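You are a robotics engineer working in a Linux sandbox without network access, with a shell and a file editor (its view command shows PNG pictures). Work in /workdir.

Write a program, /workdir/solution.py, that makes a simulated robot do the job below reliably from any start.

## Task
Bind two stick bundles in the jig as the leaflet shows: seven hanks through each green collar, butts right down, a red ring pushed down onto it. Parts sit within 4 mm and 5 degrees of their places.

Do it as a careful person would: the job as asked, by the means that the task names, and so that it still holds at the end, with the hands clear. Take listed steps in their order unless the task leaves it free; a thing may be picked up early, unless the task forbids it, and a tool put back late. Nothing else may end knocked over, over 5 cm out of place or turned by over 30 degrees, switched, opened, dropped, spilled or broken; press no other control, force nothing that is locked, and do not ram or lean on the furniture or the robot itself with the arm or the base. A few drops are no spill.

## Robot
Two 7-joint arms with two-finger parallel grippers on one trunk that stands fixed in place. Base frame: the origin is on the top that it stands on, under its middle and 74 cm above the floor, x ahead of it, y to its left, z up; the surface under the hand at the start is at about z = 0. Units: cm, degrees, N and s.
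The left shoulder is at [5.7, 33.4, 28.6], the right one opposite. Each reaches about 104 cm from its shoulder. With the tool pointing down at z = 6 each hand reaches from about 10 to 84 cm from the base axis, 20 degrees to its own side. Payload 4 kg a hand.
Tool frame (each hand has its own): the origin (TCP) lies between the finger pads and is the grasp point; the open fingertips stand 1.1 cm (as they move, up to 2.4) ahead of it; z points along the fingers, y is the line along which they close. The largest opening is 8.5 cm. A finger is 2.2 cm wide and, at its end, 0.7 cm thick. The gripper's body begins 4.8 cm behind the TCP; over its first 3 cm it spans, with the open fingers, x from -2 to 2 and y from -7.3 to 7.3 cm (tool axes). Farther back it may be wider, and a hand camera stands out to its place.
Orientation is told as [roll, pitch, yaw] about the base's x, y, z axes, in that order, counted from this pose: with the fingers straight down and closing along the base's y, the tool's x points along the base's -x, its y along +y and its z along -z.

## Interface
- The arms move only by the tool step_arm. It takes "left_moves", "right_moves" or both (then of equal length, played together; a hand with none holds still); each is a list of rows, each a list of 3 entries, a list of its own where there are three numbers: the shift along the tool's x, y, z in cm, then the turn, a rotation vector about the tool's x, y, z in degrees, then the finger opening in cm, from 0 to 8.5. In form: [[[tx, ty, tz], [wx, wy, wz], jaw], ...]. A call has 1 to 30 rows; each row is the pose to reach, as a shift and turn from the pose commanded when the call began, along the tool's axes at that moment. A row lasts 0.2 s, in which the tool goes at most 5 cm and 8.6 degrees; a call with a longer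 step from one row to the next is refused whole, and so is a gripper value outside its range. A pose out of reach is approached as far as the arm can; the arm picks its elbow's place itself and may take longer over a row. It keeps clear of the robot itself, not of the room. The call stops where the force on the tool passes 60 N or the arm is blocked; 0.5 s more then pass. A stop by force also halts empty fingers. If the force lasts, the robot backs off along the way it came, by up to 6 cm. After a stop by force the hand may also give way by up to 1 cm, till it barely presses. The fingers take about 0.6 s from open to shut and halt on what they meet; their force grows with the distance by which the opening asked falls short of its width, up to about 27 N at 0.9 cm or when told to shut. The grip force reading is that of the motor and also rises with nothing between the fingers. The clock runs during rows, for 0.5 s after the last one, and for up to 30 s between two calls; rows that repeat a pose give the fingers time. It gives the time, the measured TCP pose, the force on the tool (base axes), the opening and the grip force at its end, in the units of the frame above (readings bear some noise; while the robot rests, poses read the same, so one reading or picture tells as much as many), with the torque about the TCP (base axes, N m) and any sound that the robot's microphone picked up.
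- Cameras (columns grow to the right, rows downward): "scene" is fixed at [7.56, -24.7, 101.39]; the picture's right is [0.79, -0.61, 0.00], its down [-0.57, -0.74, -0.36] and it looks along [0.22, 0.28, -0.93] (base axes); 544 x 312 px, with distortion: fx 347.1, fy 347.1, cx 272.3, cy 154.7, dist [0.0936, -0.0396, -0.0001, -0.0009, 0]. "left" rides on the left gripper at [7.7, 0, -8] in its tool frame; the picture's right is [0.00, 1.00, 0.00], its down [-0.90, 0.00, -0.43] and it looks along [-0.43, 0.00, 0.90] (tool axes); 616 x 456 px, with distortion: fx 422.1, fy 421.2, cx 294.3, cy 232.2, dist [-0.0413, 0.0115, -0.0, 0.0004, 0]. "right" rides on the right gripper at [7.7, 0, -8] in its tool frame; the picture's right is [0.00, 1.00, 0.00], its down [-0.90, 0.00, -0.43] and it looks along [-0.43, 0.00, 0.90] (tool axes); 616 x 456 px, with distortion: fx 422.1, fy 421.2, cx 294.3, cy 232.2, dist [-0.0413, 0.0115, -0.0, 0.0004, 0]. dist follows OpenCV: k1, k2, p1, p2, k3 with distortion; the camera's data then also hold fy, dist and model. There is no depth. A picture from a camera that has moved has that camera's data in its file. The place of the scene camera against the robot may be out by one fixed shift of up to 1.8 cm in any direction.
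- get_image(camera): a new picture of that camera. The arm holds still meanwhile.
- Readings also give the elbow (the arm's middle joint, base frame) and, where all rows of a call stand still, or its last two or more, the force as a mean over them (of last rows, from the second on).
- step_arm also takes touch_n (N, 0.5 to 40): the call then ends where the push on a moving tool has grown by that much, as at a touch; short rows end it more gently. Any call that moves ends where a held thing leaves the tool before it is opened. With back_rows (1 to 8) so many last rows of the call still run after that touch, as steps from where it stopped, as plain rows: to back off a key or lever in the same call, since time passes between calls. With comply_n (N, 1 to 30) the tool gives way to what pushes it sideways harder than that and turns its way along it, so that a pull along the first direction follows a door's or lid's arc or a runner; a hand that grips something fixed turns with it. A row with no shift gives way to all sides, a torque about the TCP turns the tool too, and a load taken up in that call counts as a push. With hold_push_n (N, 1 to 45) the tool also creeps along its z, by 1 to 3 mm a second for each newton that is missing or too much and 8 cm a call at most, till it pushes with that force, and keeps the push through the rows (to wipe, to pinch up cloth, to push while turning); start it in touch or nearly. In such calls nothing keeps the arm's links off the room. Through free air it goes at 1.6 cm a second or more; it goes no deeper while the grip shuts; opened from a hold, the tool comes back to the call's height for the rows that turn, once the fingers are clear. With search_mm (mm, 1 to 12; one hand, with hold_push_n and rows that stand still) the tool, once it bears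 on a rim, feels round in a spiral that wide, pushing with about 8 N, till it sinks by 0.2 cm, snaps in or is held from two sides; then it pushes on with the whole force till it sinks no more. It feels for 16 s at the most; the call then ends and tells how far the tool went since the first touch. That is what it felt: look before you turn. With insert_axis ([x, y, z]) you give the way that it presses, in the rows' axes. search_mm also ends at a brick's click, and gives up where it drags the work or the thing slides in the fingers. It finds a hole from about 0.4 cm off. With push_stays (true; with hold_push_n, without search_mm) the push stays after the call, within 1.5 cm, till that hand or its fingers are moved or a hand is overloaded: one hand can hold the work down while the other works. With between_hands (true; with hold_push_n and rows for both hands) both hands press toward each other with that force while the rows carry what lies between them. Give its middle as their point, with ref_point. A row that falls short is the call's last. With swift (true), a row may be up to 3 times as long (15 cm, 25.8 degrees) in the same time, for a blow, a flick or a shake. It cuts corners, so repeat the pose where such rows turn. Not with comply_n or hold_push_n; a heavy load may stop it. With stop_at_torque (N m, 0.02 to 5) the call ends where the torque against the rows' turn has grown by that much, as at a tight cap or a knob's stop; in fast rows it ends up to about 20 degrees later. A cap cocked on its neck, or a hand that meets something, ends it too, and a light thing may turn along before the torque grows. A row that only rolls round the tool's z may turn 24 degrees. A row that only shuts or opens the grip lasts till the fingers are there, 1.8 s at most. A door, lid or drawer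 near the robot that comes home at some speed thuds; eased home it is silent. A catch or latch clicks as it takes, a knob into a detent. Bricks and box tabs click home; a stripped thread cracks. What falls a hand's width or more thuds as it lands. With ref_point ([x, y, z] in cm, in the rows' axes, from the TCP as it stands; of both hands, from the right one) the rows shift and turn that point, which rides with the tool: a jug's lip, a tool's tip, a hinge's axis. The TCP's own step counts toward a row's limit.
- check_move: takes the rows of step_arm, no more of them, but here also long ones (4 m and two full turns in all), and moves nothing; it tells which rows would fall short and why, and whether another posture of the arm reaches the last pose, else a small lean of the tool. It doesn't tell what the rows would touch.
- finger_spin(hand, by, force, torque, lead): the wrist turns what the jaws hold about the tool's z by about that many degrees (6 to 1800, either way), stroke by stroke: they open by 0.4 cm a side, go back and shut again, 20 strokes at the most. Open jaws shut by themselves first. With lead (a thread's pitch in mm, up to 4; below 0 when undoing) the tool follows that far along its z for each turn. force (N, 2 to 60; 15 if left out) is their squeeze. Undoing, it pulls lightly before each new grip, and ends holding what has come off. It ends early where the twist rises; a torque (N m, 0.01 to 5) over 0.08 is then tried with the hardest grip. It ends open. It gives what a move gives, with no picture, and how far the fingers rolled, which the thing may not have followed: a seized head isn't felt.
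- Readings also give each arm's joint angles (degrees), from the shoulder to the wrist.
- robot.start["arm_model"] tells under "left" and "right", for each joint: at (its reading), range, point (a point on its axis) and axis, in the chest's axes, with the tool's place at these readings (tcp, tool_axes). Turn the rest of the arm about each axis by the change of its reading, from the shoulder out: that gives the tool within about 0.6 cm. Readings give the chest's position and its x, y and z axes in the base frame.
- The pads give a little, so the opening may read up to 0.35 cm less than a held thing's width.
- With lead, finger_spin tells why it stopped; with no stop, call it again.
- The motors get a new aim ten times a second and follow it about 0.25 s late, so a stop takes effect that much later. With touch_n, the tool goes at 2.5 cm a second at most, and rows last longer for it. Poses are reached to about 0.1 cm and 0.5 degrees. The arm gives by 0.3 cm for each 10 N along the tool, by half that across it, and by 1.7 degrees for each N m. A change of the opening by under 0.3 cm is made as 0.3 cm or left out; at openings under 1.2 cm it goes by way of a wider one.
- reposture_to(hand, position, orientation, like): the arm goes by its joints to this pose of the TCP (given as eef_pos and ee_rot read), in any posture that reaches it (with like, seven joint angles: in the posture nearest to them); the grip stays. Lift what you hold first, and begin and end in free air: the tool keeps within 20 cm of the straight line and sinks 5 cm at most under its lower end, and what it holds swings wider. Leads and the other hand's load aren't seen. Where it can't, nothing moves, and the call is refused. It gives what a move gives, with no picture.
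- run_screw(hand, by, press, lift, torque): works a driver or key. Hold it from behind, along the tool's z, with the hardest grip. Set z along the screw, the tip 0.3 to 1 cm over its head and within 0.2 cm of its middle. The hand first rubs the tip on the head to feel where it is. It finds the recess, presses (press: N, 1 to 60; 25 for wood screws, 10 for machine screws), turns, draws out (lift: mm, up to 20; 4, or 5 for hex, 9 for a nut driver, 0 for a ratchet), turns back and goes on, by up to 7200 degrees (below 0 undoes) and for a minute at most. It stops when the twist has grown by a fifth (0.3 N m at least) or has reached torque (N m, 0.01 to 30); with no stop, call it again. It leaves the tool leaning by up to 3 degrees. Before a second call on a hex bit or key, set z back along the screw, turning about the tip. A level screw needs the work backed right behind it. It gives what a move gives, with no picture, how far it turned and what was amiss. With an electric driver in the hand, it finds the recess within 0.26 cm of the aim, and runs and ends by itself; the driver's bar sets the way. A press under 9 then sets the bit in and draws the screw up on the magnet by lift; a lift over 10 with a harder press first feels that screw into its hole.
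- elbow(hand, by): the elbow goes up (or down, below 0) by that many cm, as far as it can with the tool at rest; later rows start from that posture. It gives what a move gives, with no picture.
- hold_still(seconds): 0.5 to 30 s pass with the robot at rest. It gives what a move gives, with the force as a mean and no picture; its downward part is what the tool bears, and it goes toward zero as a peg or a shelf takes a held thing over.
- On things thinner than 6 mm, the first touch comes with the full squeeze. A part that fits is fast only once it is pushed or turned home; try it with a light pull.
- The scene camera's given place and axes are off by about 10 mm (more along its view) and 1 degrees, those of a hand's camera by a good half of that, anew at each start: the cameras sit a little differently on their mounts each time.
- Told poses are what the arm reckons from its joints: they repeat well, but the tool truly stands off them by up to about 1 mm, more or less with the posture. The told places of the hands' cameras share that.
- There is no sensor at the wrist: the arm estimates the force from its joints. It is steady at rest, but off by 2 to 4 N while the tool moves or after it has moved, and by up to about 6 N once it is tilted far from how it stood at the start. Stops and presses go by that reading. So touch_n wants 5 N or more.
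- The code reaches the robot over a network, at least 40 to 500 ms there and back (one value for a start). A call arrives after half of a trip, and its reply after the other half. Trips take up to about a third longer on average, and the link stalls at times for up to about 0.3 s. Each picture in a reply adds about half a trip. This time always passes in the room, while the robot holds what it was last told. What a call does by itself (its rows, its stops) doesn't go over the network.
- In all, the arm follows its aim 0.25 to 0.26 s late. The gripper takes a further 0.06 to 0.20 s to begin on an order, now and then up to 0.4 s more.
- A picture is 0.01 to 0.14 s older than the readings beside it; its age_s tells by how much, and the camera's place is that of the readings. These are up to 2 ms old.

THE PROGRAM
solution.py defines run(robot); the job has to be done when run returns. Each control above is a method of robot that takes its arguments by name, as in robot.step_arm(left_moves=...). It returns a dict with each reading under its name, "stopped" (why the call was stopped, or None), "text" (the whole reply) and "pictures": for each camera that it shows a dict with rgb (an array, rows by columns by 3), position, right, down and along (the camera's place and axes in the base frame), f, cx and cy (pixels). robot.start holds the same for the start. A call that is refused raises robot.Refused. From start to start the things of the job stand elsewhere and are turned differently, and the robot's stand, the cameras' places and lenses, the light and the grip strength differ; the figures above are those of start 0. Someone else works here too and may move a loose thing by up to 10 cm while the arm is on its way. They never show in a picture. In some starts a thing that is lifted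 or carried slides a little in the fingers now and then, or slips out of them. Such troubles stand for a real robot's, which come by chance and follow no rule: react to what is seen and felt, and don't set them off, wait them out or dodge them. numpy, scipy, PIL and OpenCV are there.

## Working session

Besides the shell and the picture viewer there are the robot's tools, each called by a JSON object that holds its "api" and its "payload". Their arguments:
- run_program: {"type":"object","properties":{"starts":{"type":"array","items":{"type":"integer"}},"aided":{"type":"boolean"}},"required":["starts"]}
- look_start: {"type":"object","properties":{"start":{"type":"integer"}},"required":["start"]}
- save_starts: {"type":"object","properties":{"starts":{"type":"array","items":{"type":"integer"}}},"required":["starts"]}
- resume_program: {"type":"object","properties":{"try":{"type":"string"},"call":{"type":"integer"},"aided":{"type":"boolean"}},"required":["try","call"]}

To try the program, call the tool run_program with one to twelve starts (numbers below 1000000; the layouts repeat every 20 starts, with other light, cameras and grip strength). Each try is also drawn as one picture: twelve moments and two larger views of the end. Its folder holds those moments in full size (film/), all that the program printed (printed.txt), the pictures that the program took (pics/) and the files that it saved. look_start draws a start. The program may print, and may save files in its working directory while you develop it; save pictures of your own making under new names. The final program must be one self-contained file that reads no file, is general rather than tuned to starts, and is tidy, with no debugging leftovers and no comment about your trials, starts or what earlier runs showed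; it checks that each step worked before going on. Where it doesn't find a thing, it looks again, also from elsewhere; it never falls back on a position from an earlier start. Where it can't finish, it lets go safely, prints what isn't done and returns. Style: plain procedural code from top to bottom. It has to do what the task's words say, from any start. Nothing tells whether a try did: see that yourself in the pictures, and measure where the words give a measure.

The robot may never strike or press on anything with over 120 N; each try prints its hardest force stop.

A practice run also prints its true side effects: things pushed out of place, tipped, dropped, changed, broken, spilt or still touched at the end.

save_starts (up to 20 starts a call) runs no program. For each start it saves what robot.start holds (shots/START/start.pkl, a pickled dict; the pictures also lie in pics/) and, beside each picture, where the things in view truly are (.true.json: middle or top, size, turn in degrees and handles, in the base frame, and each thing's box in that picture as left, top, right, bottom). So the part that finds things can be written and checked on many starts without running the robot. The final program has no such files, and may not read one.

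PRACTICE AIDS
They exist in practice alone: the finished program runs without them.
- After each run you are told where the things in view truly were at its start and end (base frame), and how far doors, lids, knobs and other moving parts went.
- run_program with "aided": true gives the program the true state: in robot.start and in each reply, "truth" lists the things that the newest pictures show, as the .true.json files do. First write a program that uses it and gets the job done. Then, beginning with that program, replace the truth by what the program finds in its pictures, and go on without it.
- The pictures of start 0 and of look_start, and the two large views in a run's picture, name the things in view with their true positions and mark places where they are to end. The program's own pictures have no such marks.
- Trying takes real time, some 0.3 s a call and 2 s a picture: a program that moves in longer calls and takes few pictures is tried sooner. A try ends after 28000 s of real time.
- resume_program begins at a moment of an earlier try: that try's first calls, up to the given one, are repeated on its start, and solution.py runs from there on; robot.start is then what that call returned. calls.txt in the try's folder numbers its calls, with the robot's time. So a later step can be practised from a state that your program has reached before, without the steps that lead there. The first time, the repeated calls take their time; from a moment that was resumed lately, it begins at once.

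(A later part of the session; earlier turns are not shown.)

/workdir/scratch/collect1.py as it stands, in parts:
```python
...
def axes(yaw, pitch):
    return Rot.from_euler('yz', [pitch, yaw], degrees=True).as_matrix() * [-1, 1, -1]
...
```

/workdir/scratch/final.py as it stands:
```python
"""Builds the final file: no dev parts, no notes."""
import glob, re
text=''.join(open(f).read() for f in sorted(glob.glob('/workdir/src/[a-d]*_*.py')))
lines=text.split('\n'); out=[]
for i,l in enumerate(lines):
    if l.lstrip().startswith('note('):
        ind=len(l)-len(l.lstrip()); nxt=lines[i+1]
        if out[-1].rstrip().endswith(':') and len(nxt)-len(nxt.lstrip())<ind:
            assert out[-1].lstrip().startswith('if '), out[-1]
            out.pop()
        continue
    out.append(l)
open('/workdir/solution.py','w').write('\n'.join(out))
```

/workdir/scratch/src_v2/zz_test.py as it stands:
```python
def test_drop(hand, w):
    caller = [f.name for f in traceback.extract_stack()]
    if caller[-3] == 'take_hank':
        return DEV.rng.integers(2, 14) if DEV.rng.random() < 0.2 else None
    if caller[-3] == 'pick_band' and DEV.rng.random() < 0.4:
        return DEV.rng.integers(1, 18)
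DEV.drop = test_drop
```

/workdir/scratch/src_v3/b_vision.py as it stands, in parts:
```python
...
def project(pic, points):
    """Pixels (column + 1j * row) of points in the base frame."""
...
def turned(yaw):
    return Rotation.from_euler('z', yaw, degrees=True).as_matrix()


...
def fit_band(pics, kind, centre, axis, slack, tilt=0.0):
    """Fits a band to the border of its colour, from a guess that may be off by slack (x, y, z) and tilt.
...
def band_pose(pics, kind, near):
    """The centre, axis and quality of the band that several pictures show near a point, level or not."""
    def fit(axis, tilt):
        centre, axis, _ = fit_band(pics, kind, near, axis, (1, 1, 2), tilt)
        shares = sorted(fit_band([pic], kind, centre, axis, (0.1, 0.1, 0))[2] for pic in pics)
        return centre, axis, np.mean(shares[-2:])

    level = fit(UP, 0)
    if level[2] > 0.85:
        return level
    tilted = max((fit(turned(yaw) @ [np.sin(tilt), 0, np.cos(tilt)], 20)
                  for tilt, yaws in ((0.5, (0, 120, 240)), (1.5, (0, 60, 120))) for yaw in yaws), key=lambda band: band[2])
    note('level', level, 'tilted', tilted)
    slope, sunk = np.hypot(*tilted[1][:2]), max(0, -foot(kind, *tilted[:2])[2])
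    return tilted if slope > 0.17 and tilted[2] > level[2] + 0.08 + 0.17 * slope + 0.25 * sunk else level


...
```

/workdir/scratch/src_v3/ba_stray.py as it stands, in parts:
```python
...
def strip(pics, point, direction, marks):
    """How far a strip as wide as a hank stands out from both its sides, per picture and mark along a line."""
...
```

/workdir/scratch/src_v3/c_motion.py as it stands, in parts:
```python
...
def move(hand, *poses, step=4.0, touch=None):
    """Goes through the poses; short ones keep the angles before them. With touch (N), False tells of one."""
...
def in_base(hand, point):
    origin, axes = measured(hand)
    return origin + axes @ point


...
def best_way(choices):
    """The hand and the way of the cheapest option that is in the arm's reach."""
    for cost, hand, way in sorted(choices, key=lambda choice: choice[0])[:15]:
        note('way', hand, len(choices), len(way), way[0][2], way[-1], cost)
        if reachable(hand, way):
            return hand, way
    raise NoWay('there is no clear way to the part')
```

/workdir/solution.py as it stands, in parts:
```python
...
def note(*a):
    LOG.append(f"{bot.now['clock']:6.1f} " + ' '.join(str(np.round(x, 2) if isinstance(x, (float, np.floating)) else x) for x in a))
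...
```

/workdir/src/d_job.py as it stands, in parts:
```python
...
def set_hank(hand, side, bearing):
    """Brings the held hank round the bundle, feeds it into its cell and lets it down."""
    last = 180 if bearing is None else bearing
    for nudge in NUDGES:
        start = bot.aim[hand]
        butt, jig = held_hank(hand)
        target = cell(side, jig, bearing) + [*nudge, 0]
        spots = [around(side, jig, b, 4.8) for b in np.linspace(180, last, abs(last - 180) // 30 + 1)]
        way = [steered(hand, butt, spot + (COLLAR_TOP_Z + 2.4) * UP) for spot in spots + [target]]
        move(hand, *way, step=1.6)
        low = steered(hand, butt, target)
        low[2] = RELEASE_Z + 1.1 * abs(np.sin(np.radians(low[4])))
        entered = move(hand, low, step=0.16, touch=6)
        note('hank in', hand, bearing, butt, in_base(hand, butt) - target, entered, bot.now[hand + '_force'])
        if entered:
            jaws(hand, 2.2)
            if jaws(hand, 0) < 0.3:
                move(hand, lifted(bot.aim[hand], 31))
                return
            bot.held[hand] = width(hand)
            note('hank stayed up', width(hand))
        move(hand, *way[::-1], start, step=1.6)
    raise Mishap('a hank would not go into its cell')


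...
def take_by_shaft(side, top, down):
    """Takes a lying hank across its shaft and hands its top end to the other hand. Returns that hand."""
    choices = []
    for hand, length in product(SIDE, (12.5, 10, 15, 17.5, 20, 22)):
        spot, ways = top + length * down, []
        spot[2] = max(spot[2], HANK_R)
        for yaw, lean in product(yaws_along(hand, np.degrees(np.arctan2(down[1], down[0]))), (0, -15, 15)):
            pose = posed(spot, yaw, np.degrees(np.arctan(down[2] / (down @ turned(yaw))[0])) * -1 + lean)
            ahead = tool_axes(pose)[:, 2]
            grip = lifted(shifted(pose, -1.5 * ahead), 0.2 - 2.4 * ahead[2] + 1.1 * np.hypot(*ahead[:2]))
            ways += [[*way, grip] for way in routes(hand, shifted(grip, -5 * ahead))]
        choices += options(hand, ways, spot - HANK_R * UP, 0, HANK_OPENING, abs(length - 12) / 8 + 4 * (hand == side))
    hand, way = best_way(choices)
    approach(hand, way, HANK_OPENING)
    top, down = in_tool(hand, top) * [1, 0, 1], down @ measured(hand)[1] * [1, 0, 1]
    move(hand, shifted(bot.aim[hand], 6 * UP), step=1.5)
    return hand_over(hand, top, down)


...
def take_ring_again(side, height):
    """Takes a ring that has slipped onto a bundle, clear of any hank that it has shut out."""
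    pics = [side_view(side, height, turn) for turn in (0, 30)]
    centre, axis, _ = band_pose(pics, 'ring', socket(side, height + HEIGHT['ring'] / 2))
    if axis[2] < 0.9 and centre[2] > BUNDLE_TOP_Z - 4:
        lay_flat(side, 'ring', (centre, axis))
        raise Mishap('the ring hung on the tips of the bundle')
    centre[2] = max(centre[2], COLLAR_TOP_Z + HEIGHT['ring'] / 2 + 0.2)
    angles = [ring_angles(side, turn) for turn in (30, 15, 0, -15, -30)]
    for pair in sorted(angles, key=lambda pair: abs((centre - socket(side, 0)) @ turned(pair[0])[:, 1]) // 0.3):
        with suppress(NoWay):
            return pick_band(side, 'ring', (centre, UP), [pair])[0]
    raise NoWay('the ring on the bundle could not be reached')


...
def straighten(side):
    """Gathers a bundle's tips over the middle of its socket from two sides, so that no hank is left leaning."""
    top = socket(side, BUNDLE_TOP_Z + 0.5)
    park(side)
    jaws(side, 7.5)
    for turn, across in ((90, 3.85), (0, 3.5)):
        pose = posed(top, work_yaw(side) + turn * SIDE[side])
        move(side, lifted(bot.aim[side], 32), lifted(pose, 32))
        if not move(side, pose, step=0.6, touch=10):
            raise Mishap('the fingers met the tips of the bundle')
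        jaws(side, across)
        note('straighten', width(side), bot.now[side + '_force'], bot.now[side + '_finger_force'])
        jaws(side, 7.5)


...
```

View /workdir/scratch/a.png

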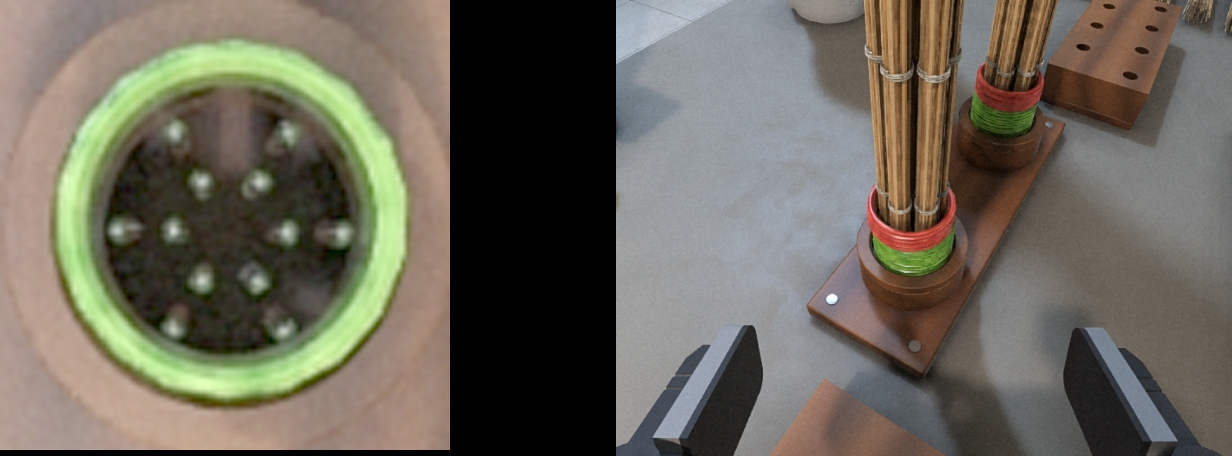

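```bash
cd /workdir; rm src/zz_test.py; sed -i 's/((90, 3.85), (0, 3.5))/((90, 3.2), (0, 3.0))/' src/d_job.py; grep -n "(90, 3.2)" src/d_job.py; python3 scratch/final.py; grep -c "note(" solution.py; python3 -c "import solution"; wc -l solution.py; awk 'length>120' solution.py | cut -c1-140; python3 -m pyflakes solution.py 2>&1 | head; sed -n 50,200p solution.py
```

```text
648:    for turn, across in ((90, 3.2), (0, 3.0)):
0
1511 solution.py
                    + [[[x, y, z], [1, 0, 0]] for y in (-half_y, half_y) for x in np.arange(0.5 - half_x, half_x, 0.25)])
                  for tilt, yaws in ((0.5, (0, 120, 240)), (1.5, (0, 60, 120))) for yaw in yaws), key=lambda band: band[2])
    for pixel, depth, radius in zip(project(pic, standing[:, :3]), (standing[:, :3] - eye) @ axes[:, 2], standing[:, 3]):
        pixels = project(pic, points + np.multiply.outer([-0.3, 0, 0.3, -0.9, 0.9], across / np.linalg.norm(across))[:, None])
                best = max(best, (len(np.unique(((cloud[near] - a) @ direction).round())) + near.sum() / 100, near), key=lambda b: b[0])
        gaussian_filter1d(contrast.data.clip(0, 0.4), 6, order=1) / 0.015, gaussian_filter1d(straw, 5, order=2) / 0.002))
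        return (np.interp(ties, marks, dip).sum() + sign * (0.5 * np.interp(top, marks, rise) - np.interp(butt, marks, rise))
    half = np.array([(0.5, pad + 0.4, tip - 0.6, 0.7), (-0.5, pad + 0.4, tip - 0.6, 0.7), (0, pad + 0.9, tip - 2.2, 1.2),
OVERVIEW = [(27, 2, 55, 90, 25), (27, 30, 55, 90, 25), (16, 14, 52, 120, 15), (14, -8, 55, 90, 25), (38, 10, 52, 90, 15)]
    seen, axis, quality = max((fit_band([pic], kind, in_base(hand, centre), axis, (0.5, 0.5, 0.5), 8) for axis in tilts),
    """Measures the hank in the fingers and sets it upright. Returns its butt in the tool's axes, and the jig's place."""
python3.13: No module named pyflakes


# ---------------------------------------------------------------- pictures

def prepare(shot, hand):
    """A picture with its camera and the measures of colour and edges that the finders use."""
    rgb = shot['rgb'].astype(np.float32)
    log = np.log(cv2.GaussianBlur(rgb, (0, 0), 0.7) + 12)
    slope = cv2.Sobel(log, -1, 1, 0, scale=1 / 8) + 1j * cv2.Sobel(log, -1, 0, 1, scale=1 / 8)
    square = (slope ** 2).sum(2)
    red = log @ np.float32([1, -2, 1])
    return SimpleNamespace(
        hand=hand, shot=shot, log=log, red=red - np.median(red), yellow=log @ np.float32([0.5, 0.5, -1]),
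        straw=cv2.GaussianBlur(log @ np.float32([-0.75, 2.5, -1.5]), (0, 0), 1.0),
        edges=square / (abs(square) + 0.002), origin=np.array(shot['position'], float),
        axes=np.column_stack([shot['right'], shot['down'], shot['along']]))


def camera(pic):
    """The true place and axes of a picture's camera."""
    mount = bot.mount[pic.hand]
    return pic.origin + pic.axes @ mount[:3], pic.axes @ Rotation.from_rotvec(mount[3:], degrees=True).as_matrix()


def project(pic, points):
    """Pixels (column + 1j * row) of points in the base frame."""
    eye, axes = camera(pic)
    seen, shot = (points - eye) @ axes, pic.shot
    ray = (seen[..., 0] + 1j * seen[..., 1]) / np.maximum(seen[..., 2], 1)
    r2 = np.minimum(abs(ray) ** 2, 1.5)
    k1, k2, p1, p2, _ = shot['dist']
    ray = ray * (1 + k1 * r2 + k2 * r2 ** 2) + 2 * r2 * (p2 + 1j * p1) + ray ** 2 * (p2 - 1j * p1)
    return shot['f'] * ray.real + shot['cx'] + 1j * (shot['fy'] * ray.imag + shot['cy'])


def back_project(pic, pixel, z):
    """The point at height z that a pixel shows."""
    eye, axes = camera(pic)
    shot = pic.shot
    lens = np.array([[shot['f'], 0, shot['cx']], [0, shot['fy'], shot['cy']], [0, 0, 1]])
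    ray = axes @ [*cv2.undistortPoints(np.array([[pixel]], float), lens, np.array(shot['dist'], float))[0, 0], 1]
    return eye + ray * (z - eye[2]) / min(ray[2], -0.05)


def sample(image, pixels, order=1):
    return map_coordinates(image, [pixels.imag, pixels.real], order=order, mode='nearest')


def inside(pic, pixels):
    rows, columns = pic.red.shape
    return (abs(pixels.real - columns / 2) < columns / 2 - 4) & (abs(pixels.imag - rows / 2) < rows / 2 - 4)


# ---------------------------------------------------------------- outlines: arrays of (point, tangent)

def circle(x, y, z, radius, count):
    angle = np.arange(count) * 2 * np.pi / count
    out = np.column_stack([np.cos(angle), np.sin(angle), 0 * angle])
    return np.stack([[x, y, z] + radius * out, np.cross(UP, out)], 1)


def rectangle(half_x, half_y, z):
    return np.array([[[x, y, z], [0, 1, 0]] for x in (-half_x, half_x) for y in np.arange(0.5 - half_y, half_y, 0.5)]
                    + [[[x, y, z], [1, 0, 0]] for y in (-half_y, half_y) for x in np.arange(0.5 - half_x, half_x, 0.25)])


def turned(yaw):
    return Rotation.from_euler('z', yaw, degrees=True).as_matrix()


def at(place, x, y, z):
    """The base frame's point for a point given in the axes of a place."""
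    return turned(place[2]) @ [x, y, z] + [*place[:2], 0]


def placed(outline, place):
    return outline @ turned(place[2]).T + [[*place[:2], 0], [0, 0, 0]]


def trace(pic, outline):
    """Pixels of an outline, and its normals there."""
    pixels = project(pic, outline[..., 0, :])
    ahead = project(pic, outline[..., 0, :] + 0.01 * outline[..., 1, :]) - pixels
    return pixels, 1j * ahead / (abs(ahead) + 1e-9)


def match(pic, outline, reach, step):
    """Shifts of an outline on a level grid, and how well each follows the picture's edges (up to 1)."""
    xs, ys = (np.arange(-r, r + step / 2, step) for r in reach)
    shifts = np.stack(np.meshgrid(xs, ys, 0.0, indexing='ij'), -1)[:, :, 0]
    score = 0
    for (point, _), normal in zip(outline, trace(pic, outline)[1]):
        pixels = project(pic, point + shifts)
        score = score + (sample(pic.edges, pixels, 0) / normal ** 2).real * inside(pic, pixels)
    return shifts, score / len(outline)


def edges_near(pic, outline, reach):
    """The strongest edge across each point of an outline: pixels, normals and whether there is one."""
    pixels, normals = trace(pic, outline)
    steps = np.arange(-reach - 0.5, reach + 0.6, 0.1)
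    across = pixels[:, None] + steps * normals[:, None]
    light = np.exp(pic.log)
    slope = np.linalg.norm([gaussian_filter1d(sample(light[..., c], across), 5, order=1, mode='nearest')
                            for c in range(3)], axis=0)
    best = slope.argmax(1)
    found = (abs(steps[best]) < reach - 0.3) & (slope.max(1) > 0.4) & inside(pic, pixels)
    return pixels + steps[best] * normals, normals, found


def misfit(pic, outline, edges):
    pixels, normals, found = edges
    return ((project(pic, outline[:, 0]) - pixels) / normals).real[found]


# ---------------------------------------------------------------- the jig and the racks

RIM = np.concatenate([circle(0, 0, RIM_Z, radius, 48) for radius in (3.36, 2.63)])
JIG = np.concatenate([placed(RIM, (0, y, 0)) for y in (-SOCKET_Y, SOCKET_Y)]
                     + [circle(x, y, 1.33, 0.35, 10) for x in (-3, 3) for y in (-11.8, 11.8)])
RACK = rectangle(4.5, 9.5, RACK_Z)


def find_jig(pic):
    """The jig's place, from the rims of its two sockets, or None."""
    middle = back_project(pic, (pic.shot['cx'], pic.shot['cy']), 0)
    shifts, score = match(pic, placed(RIM[::2], (*middle[:2], 0)), (30, 30), 0.2)
    peaks = (score == maximum_filter(score, 15)) & (score > 0.3)
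    pairs = [(s + t, a, b) for (s, a), (t, b) in combinations(zip(score[peaks], shifts[peaks] + middle), 2)
             if abs(np.linalg.norm(a - b) - 2 * SOCKET_Y) < 0.7]
    if not pairs:
        return None
    _, a, b = max(pairs, key=lambda pair: pair[0])
    along = (a - b) * np.sign(a[1] - b[1])
    return np.array([*(a + b)[:2] / 2, np.degrees(np.arctan2(-along[0], along[1]))])


def calibrate(hand, pics, place):
    """Fits the hand camera's mount and the jig's place to several views. Returns the place, or None."""
    def rim_errors(v, rims):
        bot.mount[hand] = v[3:]
        errors = np.array([project(pic, at(v, 0, y, RIM_Z)) - pixel for pic, y, pixel in rims])
        return np.concatenate([errors.real, errors.imag, v[3:]])

    def edge_errors(v, edges):
        bot.mount[hand] = v[3:]
        return np.concatenate([misfit(pic, placed(JIG, v), e) for pic, e in zip(pics, edges)] + [v[3:]])

    v = np.r_[place, np.zeros(6)]
    for reach, step, lowest in ((3, 0.1, 30), (0.4, 0.04, 0)):
        bot.mount[hand], rims = v[3:], []
```

```bash
cd /workdir; grep -v "^ *note(" src/ba_stray.py; ls runs/041_start198
```

```text
# ---------------------------------------------------------------- a hank that has fallen

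def blank_out(pic, standing):
    """Marks what tells nothing of a fallen hank: the open fingers, the collars and the standing hanks (balls)."""
    rows, columns = pic.red.shape
    pic.blank = cv2.dilate(band_mask(pic, 'collar'), np.ones((5, 5), np.uint8))
    pic.blank[int(0.64 * rows):, abs(np.arange(columns) - pic.shot['cx']) > 0.2 * columns] = 1
    eye, axes = camera(pic)
    for pixel, depth, radius in zip(project(pic, standing[:, :3]), (standing[:, :3] - eye) @ axes[:, 2], standing[:, 3]):
        cv2.circle(pic.blank, (int(pixel.real), int(pixel.imag)), int(radius * pic.shot['f'] / max(depth, 5)), 1, -1)


def in_view(pic, pixels):
    return inside(pic, pixels) & (sample(pic.blank, pixels, 0) == 0)


def straw_cloud(pics, spot):
    """Points round the spot that show as thin straw from every side."""
    grid = np.mgrid[-36:36:0.5, -36:36:0.5].reshape(2, -1).T + spot[:2]
    cloud = []
    for z in np.arange(HANK_R, 30, 0.6):
        points, votes = np.column_stack([grid, np.full(len(grid), z)]), np.zeros((2, len(grid)))
        for pic in pics:
            size = int(pic.shot['f'] / max(pic.origin[2] - z, 12)) * 2 + 1
            thin = cv2.morphologyEx(pic.straw, cv2.MORPH_TOPHAT, np.ones((size, size), np.uint8))
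            pixels = project(pic, points)
            shown, found = in_view(pic, pixels), sample(thin, pixels, 0) > 0.14
            votes += [shown & found, shown & ~found]
            alive = votes[1] <= len(pics) // 5
            points, votes = points[alive], votes[:, alive]
        cloud.append(points[votes[0] >= 3 + votes[1]])
    return np.concatenate(cloud)


def strip(pics, point, direction, marks):
    """How far a strip as wide as a hank stands out from both its sides, per picture and mark along a line."""
    points, contrast = point + marks[:, None] * direction, []
    for pic in pics:
        across = np.cross(point - camera(pic)[0], direction)
        pixels = project(pic, points + np.multiply.outer([-0.3, 0, 0.3, -0.9, 0.9], across / np.linalg.norm(across))[:, None])
        values = sample(pic.straw, pixels)
        contrast.append(np.ma.array(values[:3].mean(0) - values[3:].max(0), mask=~in_view(pic, pixels[1])))
    return np.ma.array(contrast)


def straight_runs(cloud):
    """Lines (point, direction) through the longest straight runs of a cloud."""
    dice = np.random.default_rng(0)
    for _ in range(6):
        if len(cloud) < 20:
            return
        best = (0, None)
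        for a, b in cloud[dice.integers(len(cloud), size=(500, 2))]:
            if 5 < np.linalg.norm(b - a) < HANK_LENGTH:
                direction = (b - a) / np.linalg.norm(b - a)
                near = np.linalg.norm(np.cross(cloud - a, direction), axis=1) < 0.7
                best = max(best, (len(np.unique(((cloud[near] - a) @ direction).round())) + near.sum() / 100, near), key=lambda b: b[0])
        if best[0] < 9:
            return
        point = cloud[best[1]].mean(0)
        direction = np.linalg.svd(cloud[best[1]] - point, full_matrices=False)[2][0]
        yield point, direction
        cloud = cloud[np.linalg.norm(np.cross(cloud - point, direction), axis=1) > 1.6]


def fit_run(pics, point, direction):
    """Fits a hank's length of a line to the pictures. Returns its middle, direction and quality."""
    half = np.arange(-12, 12.1, 0.5)

    def quality(middle, way):
        shown = np.tanh(strip(pics, middle, way, half) / 0.15).clip(0)
        return np.mean(shown.sum(0).filled(0) / np.maximum(shown.count(0), 2))

    for _ in range(2):
        point = max((point + t * direction for t in np.arange(-12, 12.1, 0.5)), key=lambda p: quality(p, direction))
        sideways = np.linalg.svd(direction[None])[2][1:]

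        def line(v):
            way = direction + v[2:] @ sideways / 12
            return point + v[:2] @ sideways, way / np.linalg.norm(way)

        fit = minimize(lambda v: -quality(*line(v)), np.zeros(4), method='Nelder-Mead',
                       options={'initial_simplex': 0.5 * np.eye(5, 4), 'xatol': 0.02})
        point, direction = line(fit.x)
    shown = np.tanh(strip(pics, point, direction, half) / 0.15).clip(0)
    return point, direction, np.mean((shown.sum(0).filled(0) - 1.5).clip(0) / (np.maximum(shown.count(0), 3) - 1.5))


def hank_ends(pics, middle, direction):
    """The top of the hank along a line and its direction to the butt, and how well its ends and ties show."""
    marks = np.arange(-20, 20, 0.05)
    contrast, straw = strip(pics, middle, direction, marks), []
    for pic in pics:
        toward = np.cross(direction, np.cross(camera(pic)[0] - middle, direction))
        surface = middle + marks[:, None] * direction + HANK_R * toward / np.linalg.norm(toward)
        straw.append(sample(pic.yellow, project(pic, surface)))
    rise, dip = (np.tanh(np.ma.array(slope, mask=contrast.mask).mean(0).filled(0)) for slope in (
        gaussian_filter1d(contrast.data.clip(0, 0.4), 6, order=1) / 0.015, gaussian_filter1d(straw, 5, order=2) / 0.002))

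    def score(centre, sign):
        butt, *ties, top = centre + sign * (HANK_LENGTH / 2 - np.array([0, *TIES, HANK_LENGTH]))
        return (np.interp(ties, marks, dip).sum() + sign * (0.5 * np.interp(top, marks, rise) - np.interp(butt, marks, rise))
                - 0.02 * centre ** 2)

    signs = (-1, 1) if abs(direction[2]) < 0.4 else (-np.sign(direction[2]),)
    centre, sign = max(product(np.arange(-6, 6, 0.05), signs), key=lambda pair: score(*pair))
    return middle + (centre - sign * HANK_LENGTH / 2) * direction, sign * direction, score(centre, sign)


def find_hank(pics, spot):
    """The fallen hank that the pictures show best round a spot, as (top, direction to the butt, quality), or None."""
    runs = [fit_run(pics, *line) for line in straight_runs(straw_cloud(pics, spot))]
    for middle, direction, quality in sorted(runs, key=lambda run: -run[2]):
        if quality > 0.25 and -2 < middle[2] - abs(direction[2]) * HANK_LENGTH / 2 < 9:
            top, down, marks = hank_ends(pics, middle, direction)
            if marks > 0.75:
                return top, down, quality
    return None
calls.txt
film
film.png
log.txt
pics
printed.txt
shots.pkl
solution.py
states.pkl
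```

```bash
cd /workdir; python3 - <<'E'
def edit(p,pairs):
    s=open(p).read()
    for a,b in pairs:
        assert s.count(a)==1,(a,s.count(a)); s=s.replace(a,b)
    open(p,'w').write(s)
edit('src/b_vision.py',[
('''    return np.array([[[x, y, z], [0, 1, 0]] for x in (-half_x, half_x) for y in np.arange(0.5 - half_y, half_y, 0.5)]
                    + [[[x, y, z], [1, 0, 0]] for y in (-half_y, half_y) for x in np.arange(0.5 - half_x, half_x, 0.25)])
''','''    sides = [[[x, y, z], [0, 1, 0]] for x in (-half_x, half_x) for y in np.arange(0.5 - half_y, half_y, 0.5)]
    ends = [[[x, y, z], [1, 0, 0]] for y in (-half_y, half_y) for x in np.arange(0.5 - half_x, half_x, 0.25)]
    return np.array(sides + ends)
'''),
('''    tilted = max((fit(turned(yaw) @ [np.sin(tilt), 0, np.cos(tilt)], 20)
                  for tilt, yaws in ((0.5, (0, 120, 240)), (1.5, (0, 60, 120))) for yaw in yaws), key=lambda band: band[2])
''','''    guesses = [turned(yaw) @ [np.sin(tilt), 0, np.cos(tilt)]
               for tilt, yaws in ((0.5, (0, 120, 240)), (1.5, (0, 60, 120))) for yaw in yaws]
    tilted = max((fit(axis, 20) for axis in guesses), key=lambda band: band[2])
''')])
edit('src/ba_stray.py',[
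('''    for pixel, depth, radius in zip(project(pic, standing[:, :3]), (standing[:, :3] - eye) @ axes[:, 2], standing[:, 3]):
''','''    centres, radii = standing[:, :3], standing[:, 3]
    for pixel, depth, radius in zip(project(pic, centres), (centres - eye) @ axes[:, 2], radii):
'''),
('''        pixels = project(pic, points + np.multiply.outer([-0.3, 0, 0.3, -0.9, 0.9], across / np.linalg.norm(across))[:, None])
''','''        offsets = np.outer([-0.3, 0, 0.3, -0.9, 0.9], across / np.linalg.norm(across))
        pixels = project(pic, points + offsets[:, None])
'''),
('''                best = max(best, (len(np.unique(((cloud[near] - a) @ direction).round())) + near.sum() / 100, near), key=lambda b: b[0])
''','''                length = len(np.unique(((cloud[near] - a) @ direction).round())) + near.sum() / 100
                if length > best[0]:
                    best = (length, near)
'''),
('''        gaussian_filter1d(contrast.data.clip(0, 0.4), 6, order=1) / 0.015, gaussian_filter1d(straw, 5, order=2) / 0.002))
''','''        gaussian_filter1d(contrast.data.clip(0, 0.4), 6, order=1) / 0.015,
        gaussian_filter1d(straw, 5, order=2) / 0.002))
'''),
('''        return (np.interp(ties, marks, dip).sum() + sign * (0.5 * np.interp(top, marks, rise) - np.interp(butt, marks, rise))
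                - 0.02 * centre ** 2)
''','''        ends = sign * (0.5 * np.interp(top, marks, rise) - np.interp(butt, marks, rise))
        return np.interp(ties, marks, dip).sum() + ends - 0.02 * centre ** 2
''')])
edit('src/c_motion.py',[
('''    half = np.array([(0.5, pad + 0.4, tip - 0.6, 0.7), (-0.5, pad + 0.4, tip - 0.6, 0.7), (0, pad + 0.9, tip - 2.2, 1.2),
                     (0, 2.4 + 0.37 * opening, -2.8, 2.0), (0, 4.4 + opening / 9, -6.7, 2.2), (5.8, 2.6, -15.5, 2.6)])
''','''    half = np.array([(0.5, pad + 0.4, tip - 0.6, 0.7), (-0.5, pad + 0.4, tip - 0.6, 0.7),
                     (0, pad + 0.9, tip - 2.2, 1.2), (0, 2.4 + 0.37 * opening, -2.8, 2.0),
                     (0, 4.4 + opening / 9, -6.7, 2.2), (5.8, 2.6, -15.5, 2.6)])
'''),
("for cost, hand, way in sorted","for _, hand, way in sorted"),
("way[-1], cost)","way[-1], _)")])
edit('src/d_job.py',[
('''(16, 14, 52, 120, 15), (14, -8, 55, 90, 25), (38, 10, 52, 90, 15)]
''','''(16, 14, 52, 120, 15), (14, -8, 55, 90, 25),
            (38, 10, 52, 90, 15)]
'''),
('''    seen, axis, quality = max((fit_band([pic], kind, in_base(hand, centre), axis, (0.5, 0.5, 0.5), 8) for axis in tilts),
                              key=lambda fit: fit[2] + 0.5 * fit[1][2])
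''','''    fits = [fit_band([pic], kind, in_base(hand, centre), axis, (0.5, 0.5, 0.5), 8) for axis in tilts]
    seen, axis, quality = max(fits, key=lambda fit: fit[2] + 0.5 * fit[1][2])
'''),
('''"""Measures the hank in the fingers and sets it upright. Returns its butt in the tool's axes, and the jig's place."""''',
 '''"""Measures the held hank and sets it upright. Returns its butt in the tool's axes, and the jig's place."""'''),
('''        entered = move(hand, low, step=0.16, touch=6)
''','''        entered = move(hand, low, step=0.16, touch=6)
'''),
("np.degrees(np.arctan(down[2] / (down @ turned(yaw))[0])) * -1 + lean","lean - np.degrees(np.arctan(down[2] / (down @ turned(yaw))[0]))"),
('''    """Takes a ring that has slipped onto a bundle, clear of any hank that it has shut out."""
''','''    """Takes a ring that has slipped onto a bundle, clear of any hank that it has shut out.

    One that hangs aslant on the tips is laid on the table instead.
    """
''')])
E
python3 scratch/final.py; awk 'length>120' solution.py; python3 - <<'E'
import ast,re,collections
src=open('/workdir/solution.py').read(); t=ast.parse(src)
loads=collections.Counter(n.id for n in ast.walk(t) if isinstance(n,ast.Name) and isinstance(n.ctx,ast.Load))
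top=[]
for n in t.body:
    if isinstance(n,(ast.FunctionDef,ast.ClassDef)): top.append(n.name)
    elif isinstance(n,ast.Assign): top+=[x.id for x in ast.walk(n) if isinstance(x,ast.Name) and isinstance(x.ctx,ast.Store)]
    elif isinstance(n,(ast.Import,ast.ImportFrom)): top+=[a.asname or a.name for a in n.names]
print('unused top',[x for x in top if not loads[x]])
for f in t.body:
    if isinstance(f,ast.FunctionDef):
        ld={n.id for n in ast.walk(f) if isinstance(n,ast.Name) and isinstance(n.ctx,ast.Load)}
        st={n.id for n in ast.walk(f) if isinstance(n,ast.Name) and isinstance(n.ctx,ast.Store)}|{a.arg for a in f.args.args}
        if st-ld-{'_'}: print(f.name,st-ld-{'_'})
print([l.strip() for l in src.split('\n') if '#' in l and '-----' not in l])
print(re.findall(r'open\(|truth|pickle|print\(',src))
E
```

```text
unused top []
['# The robot.', '# The jig, the racks and the parts.', '# Sideways: the straight strip that stands out best.', '# Lengthways: the white ties and the butt, by the angle under which the camera sees them.']
['print(', 'print(', 'print(']
```

```bash
cd /workdir; cp solution.py scratch/final_v1.py; rm -rf scratch/src_v4; cp -r src scratch/src_v4; md5sum solution.py
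```

```text
94ef0cc999279592968a679316fa9cb7  solution.py
```

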